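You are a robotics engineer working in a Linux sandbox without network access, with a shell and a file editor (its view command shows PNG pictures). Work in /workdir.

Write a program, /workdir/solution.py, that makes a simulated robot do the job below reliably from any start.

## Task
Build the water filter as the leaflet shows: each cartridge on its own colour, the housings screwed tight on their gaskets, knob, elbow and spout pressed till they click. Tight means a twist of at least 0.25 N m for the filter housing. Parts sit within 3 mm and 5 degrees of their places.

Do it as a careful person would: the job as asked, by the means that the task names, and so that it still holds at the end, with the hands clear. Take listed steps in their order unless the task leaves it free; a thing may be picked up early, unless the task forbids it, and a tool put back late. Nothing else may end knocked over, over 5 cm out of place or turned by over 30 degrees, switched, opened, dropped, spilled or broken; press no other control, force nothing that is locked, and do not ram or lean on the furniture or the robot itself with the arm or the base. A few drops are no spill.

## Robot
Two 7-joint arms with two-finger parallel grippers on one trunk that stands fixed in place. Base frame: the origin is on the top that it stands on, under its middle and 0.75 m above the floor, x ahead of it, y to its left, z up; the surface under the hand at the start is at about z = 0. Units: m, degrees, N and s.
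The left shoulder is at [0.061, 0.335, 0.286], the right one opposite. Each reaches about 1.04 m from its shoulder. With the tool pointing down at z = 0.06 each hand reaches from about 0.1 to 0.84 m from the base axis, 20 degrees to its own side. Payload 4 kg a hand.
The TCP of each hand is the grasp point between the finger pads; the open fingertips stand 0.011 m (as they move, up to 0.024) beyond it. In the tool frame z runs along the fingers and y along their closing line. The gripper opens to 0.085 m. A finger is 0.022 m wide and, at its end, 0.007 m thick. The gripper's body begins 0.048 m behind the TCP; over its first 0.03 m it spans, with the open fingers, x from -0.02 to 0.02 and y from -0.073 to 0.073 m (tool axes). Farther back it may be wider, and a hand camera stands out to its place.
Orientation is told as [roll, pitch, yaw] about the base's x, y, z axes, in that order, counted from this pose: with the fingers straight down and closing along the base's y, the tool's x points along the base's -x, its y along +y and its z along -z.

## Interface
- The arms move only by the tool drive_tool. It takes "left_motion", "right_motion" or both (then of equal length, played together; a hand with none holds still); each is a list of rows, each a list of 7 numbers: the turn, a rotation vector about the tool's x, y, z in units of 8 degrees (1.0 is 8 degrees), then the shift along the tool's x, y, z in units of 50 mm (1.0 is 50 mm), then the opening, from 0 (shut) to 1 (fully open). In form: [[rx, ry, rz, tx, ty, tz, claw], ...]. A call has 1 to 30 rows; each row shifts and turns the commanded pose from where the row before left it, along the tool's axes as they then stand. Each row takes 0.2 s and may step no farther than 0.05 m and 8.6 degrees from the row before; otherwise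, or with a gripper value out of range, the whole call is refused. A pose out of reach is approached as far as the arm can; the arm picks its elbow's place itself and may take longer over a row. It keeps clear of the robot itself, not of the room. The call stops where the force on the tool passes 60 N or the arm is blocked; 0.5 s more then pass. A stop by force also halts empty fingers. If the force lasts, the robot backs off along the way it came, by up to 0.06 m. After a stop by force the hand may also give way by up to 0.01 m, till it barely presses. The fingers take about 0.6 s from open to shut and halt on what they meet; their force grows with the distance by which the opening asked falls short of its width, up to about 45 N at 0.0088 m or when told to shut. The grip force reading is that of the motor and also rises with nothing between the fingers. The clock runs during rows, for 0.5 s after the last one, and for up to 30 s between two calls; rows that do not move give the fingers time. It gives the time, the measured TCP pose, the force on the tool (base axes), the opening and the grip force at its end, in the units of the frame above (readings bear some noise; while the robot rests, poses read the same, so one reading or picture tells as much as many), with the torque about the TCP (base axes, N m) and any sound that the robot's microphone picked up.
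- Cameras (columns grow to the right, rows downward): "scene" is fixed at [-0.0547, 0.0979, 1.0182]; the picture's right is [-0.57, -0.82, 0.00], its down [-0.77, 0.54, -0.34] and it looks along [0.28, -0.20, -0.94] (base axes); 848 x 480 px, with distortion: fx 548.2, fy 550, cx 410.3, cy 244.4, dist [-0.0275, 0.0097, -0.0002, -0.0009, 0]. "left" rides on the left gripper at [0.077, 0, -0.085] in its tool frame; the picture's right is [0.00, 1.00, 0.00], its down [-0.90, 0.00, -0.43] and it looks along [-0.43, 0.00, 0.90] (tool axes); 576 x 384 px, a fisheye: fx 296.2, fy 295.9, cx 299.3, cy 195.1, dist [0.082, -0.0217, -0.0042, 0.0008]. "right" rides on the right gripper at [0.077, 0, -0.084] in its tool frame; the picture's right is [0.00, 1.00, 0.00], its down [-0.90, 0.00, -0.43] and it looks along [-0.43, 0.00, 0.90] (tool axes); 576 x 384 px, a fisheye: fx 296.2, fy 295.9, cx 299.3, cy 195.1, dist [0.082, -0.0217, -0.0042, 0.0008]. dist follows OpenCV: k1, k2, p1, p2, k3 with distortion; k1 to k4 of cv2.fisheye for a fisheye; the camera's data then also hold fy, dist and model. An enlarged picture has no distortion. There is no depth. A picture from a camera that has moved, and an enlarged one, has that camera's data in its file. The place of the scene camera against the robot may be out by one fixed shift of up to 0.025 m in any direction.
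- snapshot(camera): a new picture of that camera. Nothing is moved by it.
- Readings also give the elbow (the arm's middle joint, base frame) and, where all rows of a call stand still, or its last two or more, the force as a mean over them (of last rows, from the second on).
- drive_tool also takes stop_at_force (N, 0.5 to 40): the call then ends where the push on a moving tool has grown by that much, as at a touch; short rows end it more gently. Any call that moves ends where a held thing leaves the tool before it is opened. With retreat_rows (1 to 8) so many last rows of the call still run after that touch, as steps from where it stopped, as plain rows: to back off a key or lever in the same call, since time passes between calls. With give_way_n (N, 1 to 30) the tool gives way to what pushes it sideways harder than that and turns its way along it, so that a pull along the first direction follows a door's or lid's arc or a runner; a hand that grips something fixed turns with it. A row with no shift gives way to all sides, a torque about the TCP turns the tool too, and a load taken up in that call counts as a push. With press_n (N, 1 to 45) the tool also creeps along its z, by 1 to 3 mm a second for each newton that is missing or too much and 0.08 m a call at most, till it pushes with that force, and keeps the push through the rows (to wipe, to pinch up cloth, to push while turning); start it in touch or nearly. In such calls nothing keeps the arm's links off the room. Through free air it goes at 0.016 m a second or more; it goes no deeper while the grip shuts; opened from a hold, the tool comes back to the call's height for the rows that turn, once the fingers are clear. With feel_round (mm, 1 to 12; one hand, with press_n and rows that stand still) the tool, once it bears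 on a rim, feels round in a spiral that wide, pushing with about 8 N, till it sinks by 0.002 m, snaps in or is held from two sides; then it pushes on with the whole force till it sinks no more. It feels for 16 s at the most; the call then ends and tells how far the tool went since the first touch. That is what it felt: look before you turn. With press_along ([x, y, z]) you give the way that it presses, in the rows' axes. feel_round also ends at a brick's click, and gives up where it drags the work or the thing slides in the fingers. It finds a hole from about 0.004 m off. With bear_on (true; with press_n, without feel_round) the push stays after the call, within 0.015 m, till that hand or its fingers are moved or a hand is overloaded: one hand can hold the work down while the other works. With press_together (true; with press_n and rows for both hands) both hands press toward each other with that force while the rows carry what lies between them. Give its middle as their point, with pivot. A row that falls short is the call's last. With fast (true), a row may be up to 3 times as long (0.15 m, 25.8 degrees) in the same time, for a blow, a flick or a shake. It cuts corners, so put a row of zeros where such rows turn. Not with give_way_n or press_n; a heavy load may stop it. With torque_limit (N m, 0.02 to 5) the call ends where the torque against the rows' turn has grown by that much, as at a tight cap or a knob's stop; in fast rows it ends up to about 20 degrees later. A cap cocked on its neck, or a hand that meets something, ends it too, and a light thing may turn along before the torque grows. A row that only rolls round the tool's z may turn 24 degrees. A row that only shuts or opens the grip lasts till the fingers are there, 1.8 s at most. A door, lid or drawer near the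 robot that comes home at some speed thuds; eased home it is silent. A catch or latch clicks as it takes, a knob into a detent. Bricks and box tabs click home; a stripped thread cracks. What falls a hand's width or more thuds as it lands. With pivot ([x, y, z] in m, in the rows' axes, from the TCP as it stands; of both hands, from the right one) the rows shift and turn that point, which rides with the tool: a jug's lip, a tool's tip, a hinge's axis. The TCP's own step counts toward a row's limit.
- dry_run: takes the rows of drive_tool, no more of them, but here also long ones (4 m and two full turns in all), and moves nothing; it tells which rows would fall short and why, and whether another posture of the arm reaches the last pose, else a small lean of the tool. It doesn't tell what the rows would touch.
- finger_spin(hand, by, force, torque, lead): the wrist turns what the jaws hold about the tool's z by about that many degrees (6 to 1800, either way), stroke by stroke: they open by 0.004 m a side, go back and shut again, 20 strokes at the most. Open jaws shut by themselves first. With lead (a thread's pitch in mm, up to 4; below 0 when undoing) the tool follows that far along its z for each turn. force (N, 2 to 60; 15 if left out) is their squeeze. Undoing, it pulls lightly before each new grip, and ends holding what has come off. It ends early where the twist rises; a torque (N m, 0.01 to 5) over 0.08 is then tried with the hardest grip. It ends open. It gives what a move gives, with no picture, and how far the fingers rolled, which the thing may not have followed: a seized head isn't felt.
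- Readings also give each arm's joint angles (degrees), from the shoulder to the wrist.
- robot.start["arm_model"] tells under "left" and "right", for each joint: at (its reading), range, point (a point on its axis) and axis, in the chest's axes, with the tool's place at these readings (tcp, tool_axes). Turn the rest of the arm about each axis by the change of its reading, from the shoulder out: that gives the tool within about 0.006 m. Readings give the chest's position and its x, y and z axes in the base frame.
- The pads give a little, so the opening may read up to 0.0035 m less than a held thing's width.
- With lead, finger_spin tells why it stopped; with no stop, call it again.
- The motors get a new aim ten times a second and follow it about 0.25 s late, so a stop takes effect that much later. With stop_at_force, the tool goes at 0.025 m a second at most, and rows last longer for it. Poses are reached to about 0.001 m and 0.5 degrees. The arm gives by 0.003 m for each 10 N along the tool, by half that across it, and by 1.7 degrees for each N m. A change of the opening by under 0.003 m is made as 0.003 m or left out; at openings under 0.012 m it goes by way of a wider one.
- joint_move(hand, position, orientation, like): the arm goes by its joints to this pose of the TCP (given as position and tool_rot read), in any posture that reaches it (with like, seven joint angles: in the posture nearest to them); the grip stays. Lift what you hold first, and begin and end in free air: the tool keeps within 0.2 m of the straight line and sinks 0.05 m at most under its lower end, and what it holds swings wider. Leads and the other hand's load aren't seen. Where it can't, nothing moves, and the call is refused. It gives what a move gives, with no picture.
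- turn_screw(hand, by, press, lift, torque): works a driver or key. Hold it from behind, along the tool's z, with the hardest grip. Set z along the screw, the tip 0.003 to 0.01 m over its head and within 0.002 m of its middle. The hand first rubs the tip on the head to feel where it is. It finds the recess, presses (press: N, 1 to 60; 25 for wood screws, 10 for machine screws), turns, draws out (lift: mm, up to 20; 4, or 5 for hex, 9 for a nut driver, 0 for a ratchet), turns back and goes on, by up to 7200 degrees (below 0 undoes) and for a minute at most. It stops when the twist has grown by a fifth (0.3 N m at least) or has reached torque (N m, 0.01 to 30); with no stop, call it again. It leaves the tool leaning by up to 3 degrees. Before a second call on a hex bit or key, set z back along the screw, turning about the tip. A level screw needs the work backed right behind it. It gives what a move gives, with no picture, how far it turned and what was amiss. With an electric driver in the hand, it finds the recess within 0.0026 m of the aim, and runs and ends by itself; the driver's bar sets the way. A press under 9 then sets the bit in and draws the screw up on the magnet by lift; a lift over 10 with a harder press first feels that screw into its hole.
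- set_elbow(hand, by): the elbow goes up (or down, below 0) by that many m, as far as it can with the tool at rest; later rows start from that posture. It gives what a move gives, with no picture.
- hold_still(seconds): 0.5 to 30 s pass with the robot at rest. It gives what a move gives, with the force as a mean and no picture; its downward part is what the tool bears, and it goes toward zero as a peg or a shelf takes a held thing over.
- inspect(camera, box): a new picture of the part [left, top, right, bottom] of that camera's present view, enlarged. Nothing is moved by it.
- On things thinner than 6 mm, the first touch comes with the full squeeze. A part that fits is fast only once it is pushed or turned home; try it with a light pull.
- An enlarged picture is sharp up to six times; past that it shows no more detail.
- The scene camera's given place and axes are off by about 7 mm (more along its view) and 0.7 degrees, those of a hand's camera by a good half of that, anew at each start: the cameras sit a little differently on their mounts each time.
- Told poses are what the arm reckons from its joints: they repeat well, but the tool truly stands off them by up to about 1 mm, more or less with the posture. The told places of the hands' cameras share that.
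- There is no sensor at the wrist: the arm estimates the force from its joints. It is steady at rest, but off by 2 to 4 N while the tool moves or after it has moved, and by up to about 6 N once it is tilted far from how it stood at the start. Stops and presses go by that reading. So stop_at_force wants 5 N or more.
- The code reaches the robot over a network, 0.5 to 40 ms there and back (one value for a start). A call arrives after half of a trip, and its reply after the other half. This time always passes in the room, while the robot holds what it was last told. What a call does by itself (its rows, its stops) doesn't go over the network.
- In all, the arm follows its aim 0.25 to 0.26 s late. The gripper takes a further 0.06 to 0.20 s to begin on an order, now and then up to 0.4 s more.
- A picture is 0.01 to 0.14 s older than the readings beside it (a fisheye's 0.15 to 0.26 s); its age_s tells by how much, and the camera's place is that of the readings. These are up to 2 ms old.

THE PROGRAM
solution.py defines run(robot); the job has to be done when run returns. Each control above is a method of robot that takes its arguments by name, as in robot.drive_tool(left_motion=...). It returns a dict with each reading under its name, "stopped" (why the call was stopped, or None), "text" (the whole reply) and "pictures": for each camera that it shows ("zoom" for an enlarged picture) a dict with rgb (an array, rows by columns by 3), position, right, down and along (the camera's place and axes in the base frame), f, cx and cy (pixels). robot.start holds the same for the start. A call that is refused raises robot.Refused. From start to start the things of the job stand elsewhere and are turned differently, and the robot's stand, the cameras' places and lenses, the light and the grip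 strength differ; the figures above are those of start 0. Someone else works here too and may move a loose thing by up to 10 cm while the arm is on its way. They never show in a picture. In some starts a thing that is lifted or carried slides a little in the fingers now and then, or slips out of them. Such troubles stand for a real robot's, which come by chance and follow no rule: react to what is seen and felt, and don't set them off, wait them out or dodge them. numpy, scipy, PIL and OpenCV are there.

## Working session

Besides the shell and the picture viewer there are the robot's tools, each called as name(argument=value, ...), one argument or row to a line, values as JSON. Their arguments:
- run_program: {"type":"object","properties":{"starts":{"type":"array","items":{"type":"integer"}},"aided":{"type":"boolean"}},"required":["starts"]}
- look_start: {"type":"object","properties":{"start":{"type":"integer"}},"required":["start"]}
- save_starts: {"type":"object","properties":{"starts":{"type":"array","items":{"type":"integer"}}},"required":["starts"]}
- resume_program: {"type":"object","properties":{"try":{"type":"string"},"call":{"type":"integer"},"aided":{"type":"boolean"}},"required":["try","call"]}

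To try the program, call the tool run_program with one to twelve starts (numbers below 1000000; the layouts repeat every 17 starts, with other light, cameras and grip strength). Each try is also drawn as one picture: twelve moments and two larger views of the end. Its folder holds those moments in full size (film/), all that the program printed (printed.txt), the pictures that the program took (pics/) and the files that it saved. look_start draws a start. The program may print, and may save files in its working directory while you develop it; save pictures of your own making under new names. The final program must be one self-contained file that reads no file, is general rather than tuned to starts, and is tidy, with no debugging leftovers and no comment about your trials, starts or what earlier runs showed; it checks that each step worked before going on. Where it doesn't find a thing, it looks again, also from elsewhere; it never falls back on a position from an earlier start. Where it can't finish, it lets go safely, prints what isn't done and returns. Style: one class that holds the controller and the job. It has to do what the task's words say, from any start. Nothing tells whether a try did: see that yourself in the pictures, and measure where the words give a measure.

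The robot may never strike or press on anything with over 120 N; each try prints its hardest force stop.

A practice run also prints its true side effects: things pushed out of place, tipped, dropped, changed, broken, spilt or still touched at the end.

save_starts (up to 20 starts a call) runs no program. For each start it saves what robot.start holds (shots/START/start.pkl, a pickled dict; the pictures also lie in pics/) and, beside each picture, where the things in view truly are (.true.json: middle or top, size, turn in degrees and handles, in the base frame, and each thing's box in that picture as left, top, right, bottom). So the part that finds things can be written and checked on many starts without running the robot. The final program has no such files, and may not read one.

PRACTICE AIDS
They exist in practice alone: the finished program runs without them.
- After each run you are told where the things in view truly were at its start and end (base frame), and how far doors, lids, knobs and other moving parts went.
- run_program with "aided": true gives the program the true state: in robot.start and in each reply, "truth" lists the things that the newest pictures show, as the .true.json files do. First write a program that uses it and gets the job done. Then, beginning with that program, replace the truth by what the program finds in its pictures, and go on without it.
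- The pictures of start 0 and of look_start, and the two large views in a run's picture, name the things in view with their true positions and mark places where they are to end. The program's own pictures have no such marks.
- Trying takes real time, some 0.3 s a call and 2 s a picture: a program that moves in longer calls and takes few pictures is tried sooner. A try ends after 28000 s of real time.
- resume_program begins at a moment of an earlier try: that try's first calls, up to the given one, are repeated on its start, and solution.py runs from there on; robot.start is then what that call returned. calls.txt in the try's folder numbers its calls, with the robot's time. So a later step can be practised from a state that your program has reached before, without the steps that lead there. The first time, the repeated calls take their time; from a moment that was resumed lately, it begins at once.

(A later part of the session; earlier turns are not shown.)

```bash
cd /workdir; cat src/c_parts.py src/d_space.py
```

```text
# ---------------------------------------------------------------- the parts and the gripper
# A part's frame has its origin under its foot and z along its axis. Nose and nozzle point along y.

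NECKS = [shift(x, -0.028) for x in (-0.088, 0.0, 0.088)]
INLET, STEM, OUTLET = shift(-0.110, 0.042), shift(0.044, 0.042), shift(0.110, 0.042)
TRAY_FLOOR, DECK, RIM = 0.004, 0.030, 0.046
THREAD_START, PITCH = 0.042, 0.003
STROKE, TIGHT = 120, 0.45  # degrees and N m, for screwing
FULL_OPENING, FINGER_ROOM = 0.085, 0.014
CAMERA = (0.077, 0, -0.085)  # in the tool frame


def lattice(low, high, step=0.003):
    axes = [np.linspace(a, b, 1 + int(np.ceil(abs(b - a) / step))) for a, b in zip(low, high)]
    return np.stack(np.meshgrid(*axes), -1).reshape(-1, 3)


def rod(radius, low, high, step=0.003):
    points = lattice((-radius, -radius, low), (radius, radius, high), step)
    points[:, :2] *= radius / np.maximum(norm(points[:, :2], axis=1, keepdims=True), radius)
    return points


def gripper_pieces(opening):
    """The hand as convex clouds of points, in the tool frame: four for each finger, then its body."""
    inner, tip = opening / 2, fingertip(opening)
    swing = np.degrees(np.arctan2(inner - 0.0049, tip + 0.0325))
    knuckle = apply(shift(y=0.0306, z=-0.083) @ turn(X, 41.2 - swing), (0, 0.0315, -0.0041))
    link = np.linspace(knuckle, (0, inner + 0.0257, tip - 0.051), 6)[:, None]
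    finger = [lattice((-0.011, inner, tip - 0.005), (0.011, inner + 0.007, tip), 0.008),
              lattice((-0.011, inner, tip - 0.038), (0.011, inner + 0.013, tip - 0.005), 0.012),
              lattice((-0.018, inner + 0.006, tip - 0.055), (0.018, inner + 0.026, tip - 0.042), 0.014),
              (link + lattice((-0.014, -0.007, 0), (0.014, 0.007, 0.005), 0.014)).reshape(-1, 3)]
    body = [lattice((-0.021, -0.045, -0.095), (0.021, 0.045, -0.049), 0.012),
            lattice((0.035, -0.018, -0.125), (0.103, 0.018, -0.08), 0.015),
            lattice((0.04, -0.05, -0.19), (0.095, 0.05, -0.135), 0.03),
            rod(0.04, -0.15, -0.08, 0.018), rod(0.05, -0.33, -0.15, 0.03)]
    return finger + [piece * [1, -1, 1] for piece in finger] + body


def grasps(width, lows, pitches, spins, offset=0.0, dip=None):
    """Styles of grasp, each a row of tool poses in a part's frame. The pads end at the height low.

    A round part may be put down in another spin than it was taken in; for others each spin is a style of its own.
    A dip makes them grasps for a fallen part: the pads then reach only so far past its axis.
    """
    styles = []
    for low, pitch, row in product(lows, pitches, [spins] if spins is ROUND else spins[:, None]):
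        sin, cos = abs(np.sin(np.radians(pitch))), np.cos(np.radians(pitch))
        back = np.sign(pitch) * (0.008 * sin + 0.011 * abs(cos) - dip) if dip else 0
        poses = (shift(y=offset, z=low + 0.008 * cos + 0.011 * sin) @ turn(Z, row) @ shift(x=back) @ turn(Y, pitch)
                 @ DOWN @ shift(z=0.008 - fingertip(width)))
        styles.append(Record(width=width, poses=poses, drawback=0.5 if dip else 0))
    return styles


def finger_wires():
    """The edges of the fully open finger pads that a hand's own camera sees."""
    lines = [((0.011, 0.049, -0.025), (0.011, 0.049, 0.006)), ((0.011, 0.0439, -0.025), (0.011, 0.0439, 0.006)),
             ((-0.011, 0.0425, -0.02), (-0.011, 0.0425, 0.006)), ((-0.006, 0.0425, 0.0111), (0.006, 0.0425, 0.0111)),
             ((0.011, 0.0444, -0.0264), (0.011, 0.0485, -0.0264)), ((0.0098, 0.044, 0.00926), (0.0098, 0.048, 0.00926))]
    pad = np.vstack([edge(a, b, X, X, 12) for a, b in lines])
    return [placed(np.diag([1, -1, 1, 1]), pad), pad]


def base_wires():
    necks = [placed(neck, ring(0.045, 0.0186, out=-1), ring(0.0462, 0.0233, count=12), ring(0.0488, 0.0051, count=8))
             for neck in NECKS]
    return np.vstack([*necks, rectangle(0.136, 0.061, 0.026, 1, 20, 0.004), rectangle(0.136, 0.061, 0.007, -1, 20, 0.004),
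                      placed(INLET, ring(0.046, 0.0119, count=16)), placed(STEM, ring(0.043, 0.0103, count=8)),
                      placed(OUTLET, ring(0.0485, 0.013, count=8), ring(0.0467, 0.0073, count=8))])


def elbow_wires():
    corner = edge((0.007, 0.007, 0.0204), (0.007, 0.007, 0.0364), X, Y, 6, 0.002)
    nose = placed(shift(z=0.0292) @ turn(X, -90), tube((0, 0, 0.010), (0, 0, 0.021), 0.0074, 6),
                  ring(0.0215, 0.0074, count=16), ring(0.0256, 0.005, count=12))
    return np.vstack([nose, *(placed(turn(Z, 90 * k), corner) for k in range(4)),
                      rectangle(0.007, 0.007, 0.0364, 1, 6, 0.002), rectangle(0.007, 0.007, 0.0204, -1, 6, 0.002)])


def gooseneck_wires():
    bends = apply(shift(y=0.025, z=0.1105) @ turn(X, np.arange(0, -181, -30)), (0, -0.025, 0))
    return np.vstack([tube(a, b, 0.004, 3) for a, b in zip(bends, [*bends[1:], (0, 0.05, 0.099)])])


def spout_wires():
    return np.vstack([ring(0.0183, 0.0093, up=-1, count=16), tube((0, 0, 0.02), (0, 0, 0.048), 0.0093, 6),
                      ring(0.05, 0.0093, count=16), tube((0, 0, 0.052), (0, 0, 0.1105), 0.004, 12), gooseneck_wires()])


def housing_wires():
    return np.vstack([ring(0, 0.029, up=-1), ring(0, 0.0245, -1, 0), ring(0.016, 0.029, up=0, count=12),
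                      ring(0.016, 0.0264, up=0, count=12), tube((0, 0, 0.018), (0, 0, 0.072), 0.028, 10),
                      ring(0.0927, 0.0282, up=0), ring(0.097, 0.0282), ring(0.1, 0.0252, out=0)])


def lying(height, *turns):
    return [shift(z=height) @ turn(axis, angle) for axis, angle in turns]


def part(name, wires, pieces, rests, styles=(), crown=None, **traits):
    """A kind of part. Its crown, if it has one, had better not hide its foot from the camera of the hand that holds it.

    The first usual of its rests are how it is laid out; if it is propped, the first one needs a holder or rack.
    It is searched for on a grid of this step, is taken for found above the score sure, and upright it may stray
    by play in height and tilt. The open fingers leave room, the shut ones are asked to squeeze. Hover, mouth and
    home are heights of its foot over its seat: where it is lined up, where it enters and where it ends.
    """
    points = np.vstack(pieces)
    in_hand = [apply(inv(style.poses[0]), points) for style in styles]
    styles = [style for style, held in zip(styles, in_hand) if held[abs(held[:, 0]) < 0.024, 2].min() > -0.045]
    poses, widths, drawbacks = (np.array([getattr(style, key) for style in styles], float)
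                                for key in ("poses", "width", "drawback"))
    if crown is not None:
        drawbacks += [3 * (norm(np.cross(crown, eye / norm(eye)), axis=1).min() < 0.003)
                      for eye in apply(poses[:, 0], CAMERA)]
    defaults = dict(count=1, round=True, stem=[], contrasts=[], usual=1, propped=False, step=0.004,
                    play=(0.002, 0.5, 0.5), room=FINGER_ROOM, squeeze=0, hover=0.08, mouth=RIM, home=DECK, snaps=False)
    return Record(name=name, wires=wires, pieces=pieces, rests=rests, grasps=poses, widths=widths, drawbacks=drawbacks,
                  top=points[:, 2].max(), radius=norm(points - (points.min(0) + points.max(0)) / 2, axis=1).max(),
                  **{**defaults, **traits})


ROUND, ACROSS, ALONG = np.arange(0, 360, 10), np.array([90, 270]), np.array([0, 180])
SLANTS = np.array([pitch for pitch in range(-144, 145, 6) if abs(pitch) > 20])
UPRIGHT = shift()
LIGHT, DARK, RED, BLUE = (0.3, 0.4, 0.3), (-0.3, -0.4, -0.3), (1, -1, 0), (-1, 0, 1)
FINGERS = finger_wires()
BASE = part(
    "base", base_wires(), rests=[UPRIGHT], round=False, step=0.008, sure=0.4, play=(0.001, 0.15, 0.15),
    contrasts=[contrast(DARK, 0.4, *((placed(neck, ring(0.04, 0.009, count=2)), placed(neck, ring(DECK, 0.04, count=2)))
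                                     for neck in NECKS)),
               contrast(BLUE, 0.3, [placed(INLET, ring(RIM, r, count=4)) for r in (0.0095, 0.022)])],
    pieces=[lattice((-0.14, -0.065, 0), (0.14, 0.065, DECK)), apply(STEM, rod(0.0105, DECK, 0.056)),
            *(apply(neck, rod(0.024, DECK, 0.05)) for neck in NECKS),
            *(apply(neck @ turn(Z, way), lattice((0.01, -0.006, 0.042), (0.0225, 0.006, RIM), 0.02))
              for neck in NECKS for way in range(0, 360, 30)),
            *(apply(port, rod(0.0135, DECK, 0.05)) for port in (INLET, OUTLET))])
ELBOW = part(
    "elbow", elbow_wires(), stem=[tube((0, 0, 0.002), (0, 0, 0.011), 0.006, 5), ring(0, 0.006, up=-1, count=20)],
    rests=[UPRIGHT, *lying(0.009, (Y, 90), (Y, -90), (X, 90)), *lying(0.038, (Y, 180))], round=False, sure=0.33,
    contrasts=[contrast(BLUE, 0.3, [tube((0, -0.005, 0.029), (0, 0.019, 0.029), r, 2) for r in (0.003, 0.018)])],
    pieces=[rod(0.006, 0, 0.018), lattice((-0.009, -0.009, 0.018), (0.009, 0.026, 0.038))],
    styles=[*grasps(0.018, [0.021], np.arange(-54, 55, 3), ACROSS),
            *grasps(0.0346, [0.021], np.arange(-54, 55, 3), ALONG, offset=0.0083),
            *grasps(0.018, [0.019], SLANTS, ACROSS, dip=0.007),
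            *grasps(0.0346, [0.018], SLANTS, ALONG, offset=0.0083, dip=0.008)],
    crown=rod(0.009, 0.038, 0.038), propped=True, play=(0.0002, 0.5, 0.5), hover=0.075, snaps=True)
KNOB = part(
    "knob", np.vstack([ring(0.0205, 0.0119, rounding=0.001), ring(0, 0.013, up=-1),
                       tube((0, 0, 0.002), (0, 0, 0.018), 0.013, 5)]),
    rests=[UPRIGHT, *lying(0.013, (Y, 90))], sure=0.4,
    contrasts=[contrast(DARK, 0.3, [ring(0.011, r, 0, 0, 6) for r in (0.007, 0.024)])],
    pieces=[rod(0.013, 0, 0.022)],
    styles=[*grasps(0.026, [0.008], np.arange(-54, 55, 6), ROUND), *grasps(0.026, [0.001], SLANTS, ROUND, dip=0.007)],
    hover=0.085, mouth=0.056, home=0.042, snaps=True)
GASKET = part(
    "gasket", np.vstack([ring(0.0015 + up * 0.0013, 0.0264 + out * 0.0019, up, out, 36, 0.0002)
                         for up in (1, -1) for out in (1, -1)]),
    count=3, rests=[shift(z=0.008), UPRIGHT], propped=True, sure=0.3, play=(0.002, 5, 5),
    contrasts=[contrast(RED, 0.25, [ring(0.002, r, 0, 0, 8) for r in (0.0264, 0.035)])],
    pieces=[rod(0.0285, 0, 0.003)], room=0.0065, squeeze=0.0035,
    styles=[Record(width=0.0065, poses=turn(Z, ROUND) @ shift(y=0.0252, z=0.0246) @ DOWN, drawback=0)])
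CARTRIDGE = part(
    "cartridge", np.vstack([ring(0.085, 0.0181), ring(0.085, 0.0066, out=0, count=12), ring(0.077, 0.0181, up=0),
                            ring(0, 0.0181, up=-1), ring(0.0075, 0.0181, up=0, count=12),
                            tube((0, 0, 0.008), (0, 0, 0.077), 0.0178)]),
    count=3, rests=[UPRIGHT, *lying(0.0175, (Y, 90))], sure=0.45,
    pieces=[rod(0.0175, 0, 0.05), rod(0.0175, 0.05, 0.085)],
    styles=[*grasps(0.035, [0.052], np.arange(-56, 57, 8), ROUND), *grasps(0.035, [0.048], SLANTS, ROUND, dip=0.005)],
    mouth=0.049)
HOUSING = part(
    "housing", housing_wires(), count=3, rests=[UPRIGHT, *lying(0.028, (Y, 90))], usual=2, step=0.005, sure=0.3,
    contrasts=[contrast(LIGHT, 0.2, [ring(0.1, r, out=0, count=8) for r in (0.019, 0.036)], leans=(0, 45)),
               contrast(LIGHT, 0.2, [ring(z, 0.028, 0, count=9) for z in (0.009, 0.03)], leans=(45, 180)),
               contrast(BLUE, 0.1, [tube((0, 0, 0.015), (0, 0, 0.07), r, 3) for r in (0.017, 0.038)], leans=(45, 180))],
    pieces=[rod(0.029, 0, 0.06), rod(0.0285, 0.06, 0.1)],
    styles=[*grasps(0.0553, [0.07, 0.052, 0.03], np.arange(-136, 137, 8), ROUND)], hover=0.135, home=0.033)
SPOUT = part(
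    "spout", spout_wires(), stem=[tube((0, 0, 0.002), (0, 0, 0.014), 0.0063, 5), ring(0, 0.0063, up=-1, count=16)],
    rests=[turn(X, -3), *(shift(z=0.011) @ turn(Y, 92.4 * side) @ turn(Z, -3.3 * side) for side in (1, -1))],
    round=False, step=0.005, sure=0.28, contrasts=[edged(gooseneck_wires()[::2])],
    pieces=[rod(0.0095, 0, 0.05), rod(0.0045, 0.05, 0.11), lattice((-0.0045, -0.0045, 0.1), (0.0045, 0.0545, 0.14))],
    styles=[*grasps(0.009, [0.072], np.arange(-48, 49, 3), ACROSS, offset=0.004),
            *grasps(0.009, [0.056, 0.07], SLANTS[abs(SLANTS) > 35], ALONG, dip=0.0055)],
    crown=lattice((0, 0.01, 0.095), (0, 0.055, 0.14)), propped=True, play=(0.0005, 0.3, 0.3), mouth=0.049, snaps=True)
PARTS = (HOUSING, GASKET, CARTRIDGE, KNOB, ELBOW, SPOUT)
HOLDER = part("holder", np.vstack([ring(0.0167, 0.011), ring(0.0167, 0.007, out=0), ring(0, 0.011, up=-1)]),
              pieces=[rod(0.011, 0, 0.017)], rests=[UPRIGHT], play=(0.0005, 0.3, 0.3))
COLUMN = Record(name="column", pieces=[rod(0.052, z, z + 0.04, 0.004) for z in np.arange(0, 0.35, 0.04)])


def body(kind, pose):
    return apply(pose, np.vstack(kind.pieces))


def middle(kind, pose):
    corners = np.vstack([(piece.min(0), piece.max(0)) for piece in kind.pieces])
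    return apply(pose, (corners.min(0) + corners.max(0)) / 2)


def lifts(kind):
    """A part's poses in its socket, from all the way in to just outside."""
    return shift(z=np.arange(kind.home, kind.mouth + 0.004, 0.002))


def clashes(kind, pose, things):
    """Whether the part would reach well into one of the things."""
    core = apply(pose, np.vstack([(piece[::7] + piece.mean(0)) / 2 for piece in kind.pieces]))
    for thing in things:
        apart = norm(middle(thing.kind, thing.pose) - middle(kind, pose))
        if apart < 0.25 and cKDTree(core).query(body(thing.kind, thing.pose))[0].min() < 0.003:
            if thing.kind is not HOLDER and not (kind is GASKET and thing.kind.name == "base"):
                return True
        if apart < 0.015 and thing.kind is kind:
            return True
    return False


def rest_poses(kind, rests, places, step):
    """The part in each of these ways of resting, with its middle over each place and turned all ways."""
    poses = []
    for rest in rests:
        centred = shift(*-middle(kind, rest)[:2]) @ rest
        size = norm(apply(centred, kind.wires[:, :3])[:, :2], axis=1).max()
        count = 1 if kind.round and lean(rest) % 180 == 0 else 8 + int(4.5 * size / step)
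        poses.append(shift(*places.T)[:, None] @ (turn(Z, np.arange(count) * 360 / count) @ centred))
    return np.concatenate([batch.reshape(-1, 4, 4) for batch in poses])


def new_thing(kind, pose):
    """A thing on the table. Its grip is its pose in the hand that holds it, its seat its pose on the base."""
    return Record(kind=kind, pose=pose, origin=pose, hand=None, width=None, grip=None, seat=None, colour=None,
                  fast=False, goes=0)


# ---------------------------------------------------------------- the work space

CELL, GRID_CORNER, GRID_SIZE = 0.002, np.array([-0.5, -1.1]), (700, 900)
MARGINS, PENALTIES = (0, 0.003, 0.006, 0.012, 0.03), (np.inf, 25, 3, 1, 0.2)
TRAY_RIM, MAST = 0.012, (-0.05, 0, 0)
RESTS = {"left": shift(0.46, 0.42, 0.42) @ turn(Z, 190) @ DOWN, "right": shift(0.0, -0.63, 0.38) @ turn(Z, 80) @ DOWN}
STATIONS = np.array([(0.30, -0.40, 0), (0.24, -0.58, 0), (0.28, 0.17, 0), (0.08, -0.58, 0), (0.34, -0.14, 0),
                     (0.45, -0.5, 0), (0.2, 0.0, 0), (0.36, 0.4, 0), (0.45, 0.1, 0), (0.28, -0.74, 0)])


def cells(points):
    index = np.clip((points[..., :2] - GRID_CORNER) / CELL + 0.5, 0, np.subtract(GRID_SIZE, 1)).astype(int)
    return index[..., 0], index[..., 1]


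def surroundings(front, middle_y):
    """A height map of what is kept off: the camera pole, the wall, and the leaflet that leans back from x = front."""
    x, y = np.indices(GRID_SIZE) * CELL + GRID_CORNER[:, None, None]
    heights = np.where((x > front) & (abs(y - middle_y) < 0.31), 1.4 * (x - front), -1)
    heights[(x > 0.67) | (np.hypot(x, y) < 0.075)] = 1
    return heights.astype(np.float32)


def hand_cloud(width):
    """Points all over a hand, with its fingers both on a thing of this width and off it."""
    return np.vstack(gripper_pieces(min(width + FINGER_ROOM, FULL_OPENING)) + gripper_pieces(width)[:8])


def nearer_hand(place):
    return "left" if place[1] > -0.25 else "right"
```

```bash
cd /workdir; sed -n 1,430p src/e_job.py
```

```text
STEPS = [(ELBOW, INLET), (KNOB, STEM), *((kind, neck) for kind in (GASKET, CARTRIDGE) for neck in NECKS),
         *((HOUSING, NECKS[index]) for index in (1, 0, 2)), (SPOUT, OUTLET)]
MAX_GOES = 3  # after so many with one grip, the part is put back and taken afresh


class FilterBuilder:
    """The controller and the job. A step that goes wrong raises RuntimeError and is tried afresh."""

    def __init__(self, robot):
        self.robot, self.state = robot, dict(robot.start)
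        chest = frame(self.state["chest position"], np.array(self.state["chest axes"]).T)
        self.arms = {hand: arm_layout(self.state["arm_model"][hand], chest) for hand in HANDS}
        self.lenses = {hand: self.state["pictures"][hand] for hand in HANDS}
        self.mounts = {hand: inv(self.tool(hand)) @ camera_pose(self.lenses[hand]) for hand in HANDS}
        self.openings = dict.fromkeys(HANDS, FULL_OPENING)
        self.things = [new_thing(COLUMN, shift(*arm.shoulder[:2])) for arm in self.arms.values()]
        self.ground = surroundings(0.38, -0.15)
        self.base, self.load, self.neck_colours = None, None, None
        self.steps, self.lost, self.failed_poses = list(STEPS), [], []
        self.troubles = RuntimeError, robot.Refused
        self.sounds = ""

    # ------------------------------------------------------------ moving

    def call(self, control, **arguments):
        self.state.update(getattr(self.robot, control)(**arguments))
        self.sounds += "".join(line for line in self.state["text"].splitlines() if line.startswith("heard"))
        if self.load:
            thing = self.load
            thing.pose = self.tool(thing.hand) @ thing.grip
            if not self.holds(thing.hand, thing.width) or "left the tool" in self.state["text"]:
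                self.forget(thing)
                self.release()
                raise RuntimeError("it slipped out of the fingers")

    def tool(self, hand):
        axes = Rotation.from_euler("xyz", self.state[hand + "_tool_rot"], degrees=True).as_matrix()
        return frame(self.state[hand + "_position"], axes) @ DOWN

    def rows(self, hand, rows, **options):
        """Plays rows of six numbers at the present opening, and tells why they were stopped, if they were."""
        motion = [[*map(float, row), self.openings[hand] / FULL_OPENING] for row in rows]
        self.call("drive_tool", **{hand + "_motion": motion}, **options)
        return self.state["stopped"]

    def drive(self, hand, goal, step=0.025, **options):
        """Moves the tool on a straight line."""
        start = self.tool(hand)
        spin, way = rotation_between(start, goal), goal[:3, 3] - start[:3, 3]
        count = int(np.clip(np.ceil(max(norm(way) / step, norm(spin) / 6)), 1, 30))
        axes = (start @ turn(spin / count, np.arange(count)))[:, :3, :3]
        return self.rows(hand, [[*spin / count / 8, *way @ now / count / 0.05] for now in axes], **options)

    def settle(self, hand, goal, within=0.0007):
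        """Goes to a pose that is near and free, and corrects what the arm falls short."""
        for _ in range(3):
            tool = self.tool(hand)
            if distance(tool, goal) < within and norm(rotation_between(tool, goal)) < 800 * within:
                return
            if self.drive(hand, goal):
                raise RuntimeError(self.state["stopped"])
        if distance(self.tool(hand), goal) > within + 0.002:
            self.failed_poses.append(goal)
            raise RuntimeError(f"the {hand} hand falls short")

    def lower(self, hand, goal):
        """Goes down between things, ready to stop at a touch."""
        for _ in range(2):
            if not self.drive(hand, goal, step=0.005, stop_at_force=8):
                return
        if distance(self.tool(hand), goal) > 0.002:
            self.failed_poses.append(goal)
            raise RuntimeError(f"the {hand} hand met something")

    def rise(self, hand, height):
        self.drive(hand, shift(z=height) @ self.tool(hand), step=0.012)

    def set_fingers(self, hand, opening):
        if opening != self.openings[hand]:
            self.openings[hand] = opening
            self.rows(hand, np.zeros((3, 6)))

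    def cross(self, hand, goal):
        """Goes up as far as needed, across by the joints, and down to the goal."""
        arm, start, relief = self.arms[hand], self.tool(hand), self.relief(self.load)
        cloud = hand_cloud(self.state[hand + "_gripper_width"])
        if self.load and self.load.hand == hand:
            cloud = np.vstack([cloud, body(self.load.kind, self.load.grip)[::11]])

        def free(route, heights, lenient):
            """Whether the route keeps above the heights; if lenient, whether it does so as well as its ends do."""
            points = apply(arm_forward(arm, np.linspace(route[:-1], route[1:], 60))[2], cloud)
            low = (points[..., 2] < np.maximum(heights[cells(points)], TRAY_RIM + MARGINS[-1])).sum(-1)
            return low.max() <= lenient * max(low[0, 0], low[-1, -1])

        swivels = posture(arm, np.array([start, goal]))[1]
        ways = sorted(product(np.arange(0.06, 0.52, 0.02), (0, 0.45, 0.3)), key=lambda way: way[0] + 0.13 * any(way[1:]))
        choices = [(*way, heights, False) for heights in relief[:1:-1] for way in ways]
        choices += [(*way, heights, True) for heights in relief[-2:0:-1] for way in ways if way[0] > 0.27]
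        self.failed_poses.append(goal)  # until it is reached
        for level, reach, *limits in choices:
            (first, last), room = arm_inverse(arm, raised(np.array([start, goal]), level), swivels)
            route = [first, tuck(arm, (first + last) / 2, reach, level), last] if reach else [first, last]
            if room[1] > -5 and (room[0] > -10 or level < start[2, 3]) and free(route, *limits):
                if distance(self.tool(hand), raised(start, level)) > 0.003 and self.drive(hand, raised(start, level)):
                    raise RuntimeError(self.state["stopped"])
                route[0] = np.array(self.state[hand + "_joint angles"])
                if free(route, *limits):
                    break
        else:
            raise RuntimeError(f"there is no free way for the {hand} hand")
        for first, last in zip(route, route[1:]):
            self.swing(hand, first, last)
        self.settle(hand, goal, 0.005)
        self.failed_poses.pop()

    def swing(self, hand, first, last):
        """Goes from one posture to another; by halves, if the move is far, strays from its line or is refused."""
        poses = arm_forward(self.arms[hand], np.linspace(first, last, 30))[2]
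        path, span = poses[:, :3, 3], abs(last - first).max()
        bow, sag = abs(path - np.linspace(path[0], path[-1], 30)).max(), path[[0, -1], 2].min() - path[:, 2].min()
        if bow < 0.12 and sag < 0.03 and span < 120:
            angles = Rotation.from_matrix((poses[-1] @ DOWN)[:3, :3]).as_euler("xyz", degrees=True)
            with suppress(self.robot.Refused):
                self.call("joint_move", hand=hand, position=path[-1].tolist(), orientation=angles.tolist(),
                          like=last.tolist())
                if self.state["stopped"]:
                    raise RuntimeError(self.state["stopped"])
                return
            if span < 15:
                return self.settle(hand, poses[-1], 0.02)
        self.swing(hand, first, (first + last) / 2)
        self.swing(hand, (first + last) / 2, last)

    def park(self, hand):
        if distance(self.tool(hand), RESTS[hand]) > 0.02:
            self.cross(hand, RESTS[hand])

    def travel(self, hand, goal):
        self.park(HANDS[hand == "left"])
        self.cross(hand, goal)

    # ------------------------------------------------------------ planning

    def relief(self, handled=None, at=None):
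        """Height maps of all but the handled thing, grown by each margin. A socket or holder at a pose is left out."""
        heights, holder = self.ground.copy(), at is not None and self.holder_at(at)
        for thing in self.things:
            if thing is not handled and thing is not holder:
                points = body(thing.kind, thing.pose)
                if at is not None and (thing is self.base or thing.seat is not None):
                    points = points[norm(points[:, :2] - at[:2, 3], axis=1) > 0.026]
                np.maximum.at(heights, cells(points), points[:, 2])
        discs = (cv2.getStructuringElement(cv2.MORPH_ELLIPSE, (2 * round(size / CELL) + 1,) * 2) for size in MARGINS)
        return [cv2.dilate(heights, disc) + margin for disc, margin in zip(discs, MARGINS)]

    def holder_at(self, pose):
        return next((thing for thing in self.loose(HOLDER) if distance(thing.pose, pose) < 0.01 and lean(pose) < 9), None)

    def strain(self, hand, tools, width, relief):
        """What it costs to come down on these tool poses; infinite if they are out of reach or blocked."""
        shape, tools = tools.shape[:-2], tools.reshape(-1, 4, 4)
        arm, other, tilt = self.arms[hand], HANDS[hand == "left"], 180 - lean(tools)
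        line = np.linspace(*np.broadcast_arrays(arm.shoulder, [tools[:, :3, 3], apply(tools, -arm.links[2] * Z)]), 12)
        apart = np.min([norm((line[:, end] - place)[..., :2], axis=-1).min(0) - gap for end, place, gap in (
            (0, self.arms[other].shoulder, 0.15), (0, RESTS[other][:3, 3], 0.2), (1, MAST, 0.09))], axis=0)
        cost = np.maximum(1 - apart / 0.08, 0) + (tilt / 40) ** 2 + 4 * abs(tools[:, 2, 1])
        cost[(apart < 0) | (tilt > 80) | (abs(tools[:, 2, 1]) > 0.55)] = np.inf
        cost[np.isfinite(cost)] += posture(arm, tools[np.isfinite(cost)])[0]
        for failed in self.failed_poses:
            alike = (tools[:, :3, :3] * failed[:3, :3]).sum((1, 2)) > 2.9
            cost += 3 * (alike & (norm(tools[:, :2, 3] - failed[:2, 3], axis=1) < 0.02))
        usable = np.isfinite(cost)
        points = apply(tools[usable], hand_cloud(width))
        under, lowest = cells(points), points[..., 2].min(-1)
        for heights, penalty in zip(relief, PENALTIES):
            cost[usable] += np.where((points[..., 2] < heights[under]).any(-1), penalty, 0)
        cost[usable] += np.where(lowest < -0.0015, np.inf, 150 * np.maximum(TRAY_RIM + 0.001 - lowest, 0))
        return cost.reshape(shape)

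    def cheapest(self, costs):
        """The hand and the other indices of the least cost."""
        if np.isinf(np.min(costs)):
            raise RuntimeError("neither hand can get at it")
        hand, *indices = np.unravel_index(np.argmin(costs), np.shape(costs))
        return HANDS[hand], *indices

    def grasp_costs(self, thing, pose):
        """The strain of a thing's grasps at this pose, by hand, style and spin."""
        kind, relief = thing.kind, self.relief(thing, pose)
        costs = np.zeros((2, *kind.grasps.shape[:2])) + kind.drawbacks[:, None]
        for index, width in product(range(2), set(kind.widths)):
            styles = kind.widths == width
            costs[index, styles] += self.strain(HANDS[index], pose @ kind.grasps[styles], width, relief)
        if kind is GASKET:  # one that hangs on something is taken by its high side
            heights = (pose @ kind.grasps @ shift(z=fingertip(0)))[..., 2, 3]
            costs += 800 * np.maximum(heights.max() - heights - 0.002, 0)
        return costs

    def plan(self, thing, goal, spots=()):
        """The cheapest grasp that takes a thing to the goal, if given, and by way of one of the spots, if given."""
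        kind, take, heights = thing.kind, self.grasp_costs(thing, thing.pose), self.relief(thing)[2]
        put = None if goal is None else self.grasp_costs(thing, goal).min(-1, keepdims=True)
        ways = [(take + (np.inf if goal is None else put), None)]
        for rest in kind.rests[kind.propped:]:
            bother = 1 if lean(rest) == 0 else 2.5 if lean(thing.pose) > 45 else 9
            if min(costs.min() for costs, _ in ways) > 5 + bother:
                for pose in rest_poses(kind, [rest], np.reshape(spots, (-1, 3)), np.inf):
                    if heights[cells(body(kind, pose))].max() < 0:
                        there = self.grasp_costs(thing, pose).min(-1, keepdims=True)
                        onward = 0 if goal is None else (there + put).min()
                        ways.append((take + there + onward + bother, pose))
        costs, stop = min(ways, key=lambda way: way[0].min())
        hand, style, spin = np.unravel_index(costs.argmin(), costs.shape)
        return Record(cost=costs.min(), thing=thing, stop=stop, hand=HANDS[hand], width=kind.widths[style],
                      grasp=kind.grasps[style, spin])

    def blockers(self, plan, goal, spots=()):
        """The neighbours that make a plan dear, the nearest first."""
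        here, things, found = middle(plan.thing.kind, plan.thing.pose), self.things, []
        for other in sorted(self.loose(*PARTS), key=lambda other: norm(middle(other.kind, other.pose) - here))[1:]:
            if norm(middle(other.kind, other.pose) - here) < 0.13:
                self.things = [thing for thing in things if thing is not other]
                found += [other] * bool(self.plan(plan.thing, goal, spots).cost <= plan.cost - 5)
        self.things = things
        return found

    def choose(self, things, goal):
        """A plan for one of the things: straight to the goal, with a regrasp, or first moving a neighbour away."""
        plan = min((self.plan(thing, goal) for thing in things), key=lambda plan: plan.cost)
        if plan.cost > 8 and (plan.cost > 15 or lean(plan.thing.pose) > 45 or self.blockers(plan, goal)):
            spots = self.bare_spots()
            plan = min((self.plan(thing, goal, spots) for thing in things), key=lambda plan: plan.cost)
            far = [spot for spot in spots if norm(spot - middle(plan.thing.kind, plan.thing.pose)) > 0.15]
            for other in self.blockers(plan, goal, spots) if plan.cost > 8 else ():
                clearing = self.plan(other, None, far)
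                if clearing.cost < plan.cost + 2:
                    return clearing
        if np.isinf(plan.cost):
            raise RuntimeError("there is no way to bring it to its seat")
        return plan

    # ------------------------------------------------------------ looking

    def look(self, hand, centre, radius):
        """An enlarged picture of a ball round the centre, veiled by the hand's own fingers."""
        self.call("hold_still", seconds=0.5)
        tool, lens = self.tool(hand), self.lenses[hand]
        local = apply(inv(tool @ self.mounts[hand]), centre)
        angle = np.arccos(local[2] / norm(local))
        at = (lens["cx"], lens["cy"]) + lens["f"] * (angle + lens["dist"][0] * angle ** 3) * local[:2] / norm(local[:2])
        size = int(np.clip(2.1 * lens["f"] * radius / norm(local), 96, 340))
        corner = np.clip(at - size / 2, 0, np.array(lens["rgb"].shape[1::-1]) - size).astype(int)
        picture = self.robot.inspect(camera=hand, box=[*corner.tolist(), *(corner + size).tolist()])["pictures"]["zoom"]
        view = make_view(picture, tool @ self.mounts[hand])
        view.tool = tool
        hide_behind(view, tool, gripper_pieces(self.state[hand + "_gripper_width"]))
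        return view

    def veiled(self, view, subject=None):
        """The view, also veiled by all known things but its subject."""
        view = Record(**{**vars(view), "veil": view.veil.copy()})
        for thing in self.things:
            if thing is not subject:
                hide_behind(view, thing.pose, thing.kind.pieces)
        return view

    def overlook(self, hand, spot, bearing=0, away=0.44, subject=None):
        """A picture from over a spot, with the camera turned by a bearing if it can be; None if it can't get there."""
        aside = np.array([0, 25, -25, 50, -50, 90, -90])[:, None]
        tools = turn(Z, heading(spot - self.arms[hand].shoulder) + 180 + bearing + aside) @ turn(
            Y, np.array([11, 0, 25, -12, 40])) @ DOWN
        tools[..., :3, 3] = spot - apply(tools, self.mounts[hand][:3, 3] + away * np.array([-0.29, 0, 0.957]))
        cost = self.strain(hand, tools, FULL_OPENING, self.relief(self.load)) + abs(aside) / 25 + np.arange(5) / 4
        ball = (middle(subject.kind, subject.pose), subject.kind.radius + 0.025) if subject else (spot, 0.48 * away)
        with suppress(*self.troubles):
            if cost.min() < PENALTIES[1]:
                self.travel(hand, tools.reshape(-1, 4, 4)[cost.argmin()])
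                if not self.load:
                    self.set_fingers(hand, FULL_OPENING)
                return self.look(hand, *ball)
        return None

    def missing(self, kind):
        return kind.count - sum(thing.kind is kind for thing in self.things)

    def loose(self, *kinds):
        return [thing for kind in kinds for thing in self.things if thing.kind is kind and thing.seat is None]

    def bare_spots(self):
        """A few places where the pictures show nothing but table or tray."""
        spots, heights = [], self.relief()[-1]
        for station in STATIONS:
            view = self.overlook(nearer_hand(station), station)
            if view:
                places = lattice((0.14, -0.62, 0), (0.5, 0.3, 0), 0.01)
                room = sample(bare_room(view), pixels(view, places)[None])[0] * view.camera[2, 3] / view.f
                for place in places[np.argsort(-room)[:np.sum(room > 0.06)]]:
                    if heights[cells(place)] < 0 and all(norm(place - spot) > 0.1 for spot in spots):
                        spots.append(place)
            if len(spots) > 3:
                break
        return spots

    def sightings(self, views, kind, rests):
        """Where the newest view seems to show a part, resting in one of these ways or in its socket; the best first."""
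        places = lattice((-0.08, -0.85, TRAY_FLOOR), (0.64, 0.55, TRAY_FLOOR), kind.step)
        places = places[in_picture(views[-1], places) & (self.ground[cells(places)] < 0.06)]
        places[(abs(apply(inv(self.base.pose), places)[:, :2]) < (0.14, 0.065)).all(1), 2] = DECK
        places[:, 2] += self.base.pose[2, 3]
        shown = [self.veiled(view) for view in views]
        found = [entry for rest in rests for entry in search(shown, kind, rest_poses(kind, [rest], places, kind.step))
                 if not clashes(kind, entry[1], self.things)]
        if self.lost and kind is self.steps[0][0]:
            found += search(shown, kind, self.base.pose @ self.steps[0][1] @ lifts(kind))[:1]
        return [pose for score, pose in sorted(found, key=lambda entry: -entry[0]) if score > kind.sure]

    def note(self, kind, pose, view):
        thing = new_thing(kind, pose)
        thing.colour = colour_at(view, apply(pose, np.outer(np.linspace(0.01, 0.06, 9), Z)))
        self.things.append(thing)
        return thing

    def detect(self, views):
        """Notes the parts that show in the newest view as they are laid out."""
        for kind in PARTS:
            for rest in kind.rests[:kind.usual]:
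                for pose in self.sightings(views, kind, [rest]) if self.missing(kind) else ():
                    if self.missing(kind) and not clashes(kind, pose, self.loose(kind)):
                        self.note(kind, pose, views[-1])

    def recover(self, views, doubts):
        """Forgets the parts that are gone from their places in the newest view, and looks there for fallen ones.

        A place is passed over where a part was supposed, and not found, as many times as doubts.
        """
        for thing in self.loose(*PARTS):
            shown = [self.veiled(views[-1], thing)]
            in_sight = match(shown, thing.kind.wires, thing.pose, 0, lambda view, points: 1)[0] > 0.9
            if in_sight and likeness(shown, thing.kind, thing.pose) < 0.12:
                self.forget(thing)
        for kind in filter(self.missing, PARTS):
            for pose in self.sightings(views, kind, kind.rests)[:5]:
                errors = sum(thing.kind is kind and distance(thing.pose, pose) < 0.012 for thing in self.lost)
                if self.missing(kind) and errors < doubts and not clashes(kind, pose, self.loose(kind)):
                    self.locate(self.note(kind, pose, views[-1]), views[-1])

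    def locate(self, thing, view):
        """Measures a fallen thing from two sides, as it may lean on something."""
        kind, centre = thing.kind, middle(thing.kind, thing.pose)
        views = (self.overlook(nearer_hand(centre), centre + aside * Y, 0, 0.27, thing) for aside in (0.07, -0.07))
        views = [self.veiled(near, thing) for near in views if near] or [self.veiled(view, thing)]
        ray = view.camera[:3, 3] - centre
        nearer = shift(*np.outer(np.arange(-0.008, 0.025, 0.002), ray / ray[2]).T) @ thing.pose
        score, pose = best_fit(views, outline(kind, thing.pose), [(thing.pose, (0.003, 0.003, 0.003, 2, 2, 5)),
                                                                  (nearer, (0.004, 0.004, 0.003, 25, 25, 10))])
        if score and likeness(views, kind, pose) > 0.8 * kind.sure:
            thing.pose = pose
        else:
            self.forget(thing)

    def survey(self):
        """Looks for all missing parts, beginning where the last one was lost."""
        stations = STATIONS
        if self.lost:
            near = middle(self.lost[-1].kind, self.lost[-1].pose) * (1, 1, 0)
            stations = [near, *STATIONS[np.argsort(norm(STATIONS - near, axis=1))]]
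        for doubts, bearing in enumerate((0, 70, -70), 2):
            views = []
            for spot in stations:
                view = any(map(self.missing, PARTS)) and self.overlook(nearer_hand(spot), spot, bearing)
                if view:
                    views.append(view)
                    if self.lost or bearing:
                        self.recover(views, doubts)
                    else:
                        self.detect(views)
        if any(map(self.missing, PARTS)):
            raise RuntimeError("not found: " + ", ".join(kind.name for kind in PARTS if self.missing(kind)))

    def find_base(self, hand=None):
        """Looks for the base, with whatever is on it, and returns the view that shows it, if there is one."""
        near = self.base.pose[:3, 3] * (1, 1, 0) if self.base else STATIONS[4]
        hand = hand or (HANDS[self.load.hand == "left"] if self.load else nearer_hand(near))
        kind = self.base.kind if self.base else BASE
        fitted = [placed(thing.seat, thing.kind.wires) for thing in self.things if thing.seat is not None]
        kind = Record(**{**vars(kind), "wires": np.vstack([kind.wires, *fitted])})
        for spot in near + [(0, 0, 0), (0, -0.12, 0), (0, 0.14, 0), (0.08, 0, 0), (0, 0.3, 0)]:
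            view = self.overlook(hand, spot)
            if view and self.base and self.follow(self.base, view, 0.02):
                return view
            places = spot + lattice((-0.16, -0.16, 0), (0.16, 0.16, 0), kind.step)
            for score, pose in search([view], kind, rest_poses(kind, kind.rests, places, kind.step))[:1] if view else ():
                if score > kind.sure:
                    if not self.base:
                        self.base = new_thing(BASE, pose)
                        self.things.append(self.base)
                    self.move_base(pose)
                    return view
        return None

    def move_base(self, pose):
        self.base.pose = pose
        for thing in self.things:
            if thing.seat is not None:
                thing.pose = pose @ thing.seat

    def calibrate(self, hand):
        """Finds how the hand's camera really sits, from its own fingers and from views all round the base."""
        self.set_fingers(hand, FULL_OPENING)
        sights = [(self.look(hand, apply(self.tool(hand), pad[:, :3].mean(0)), 0.026), pad) for pad in FINGERS]
        for view, _ in sights:
            view.veil[3:-3, 3:-3] = 9
        tools = self.tool(hand) @ shift(*lattice([-0.012] * 3, [0.012] * 3, 0.001).T)
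        seen = tools[sum(match([view], pad[::2], tools, 0.0012) for view, pad in sights).argmax()]
        self.mounts[hand] = mount = inv(seen) @ self.tool(hand) @ self.mounts[hand]
        views = [self.find_base(hand)]
        if not views[0]:
            raise RuntimeError("the base isn't found")
        self.ground = surroundings(body(BASE, self.base.pose)[:, 0].max() + 0.012, self.base.pose[1, 3])
        views += filter(None, (self.overlook(hand, middle(BASE, self.base.pose), way, 0.34) for way in (110, -110)))

        def place(unknowns):
            to_camera, base = inv(moved(mount, unknowns[:6])), moved(self.base.pose, unknowns[6:12])
            return 2 * [to_camera] + [to_camera @ inv(shift(*error) @ view.tool) @ base
                                      for view, error in zip(views, unknowns[12:].reshape(-1, 3))]

        sigma = [*[0.003] * 3, *[0.008] * 3, 0.005, 0.005, 0.0007, 0.002, 0.002, 0.02, *[0.0003] * 3 * len(views)]
```

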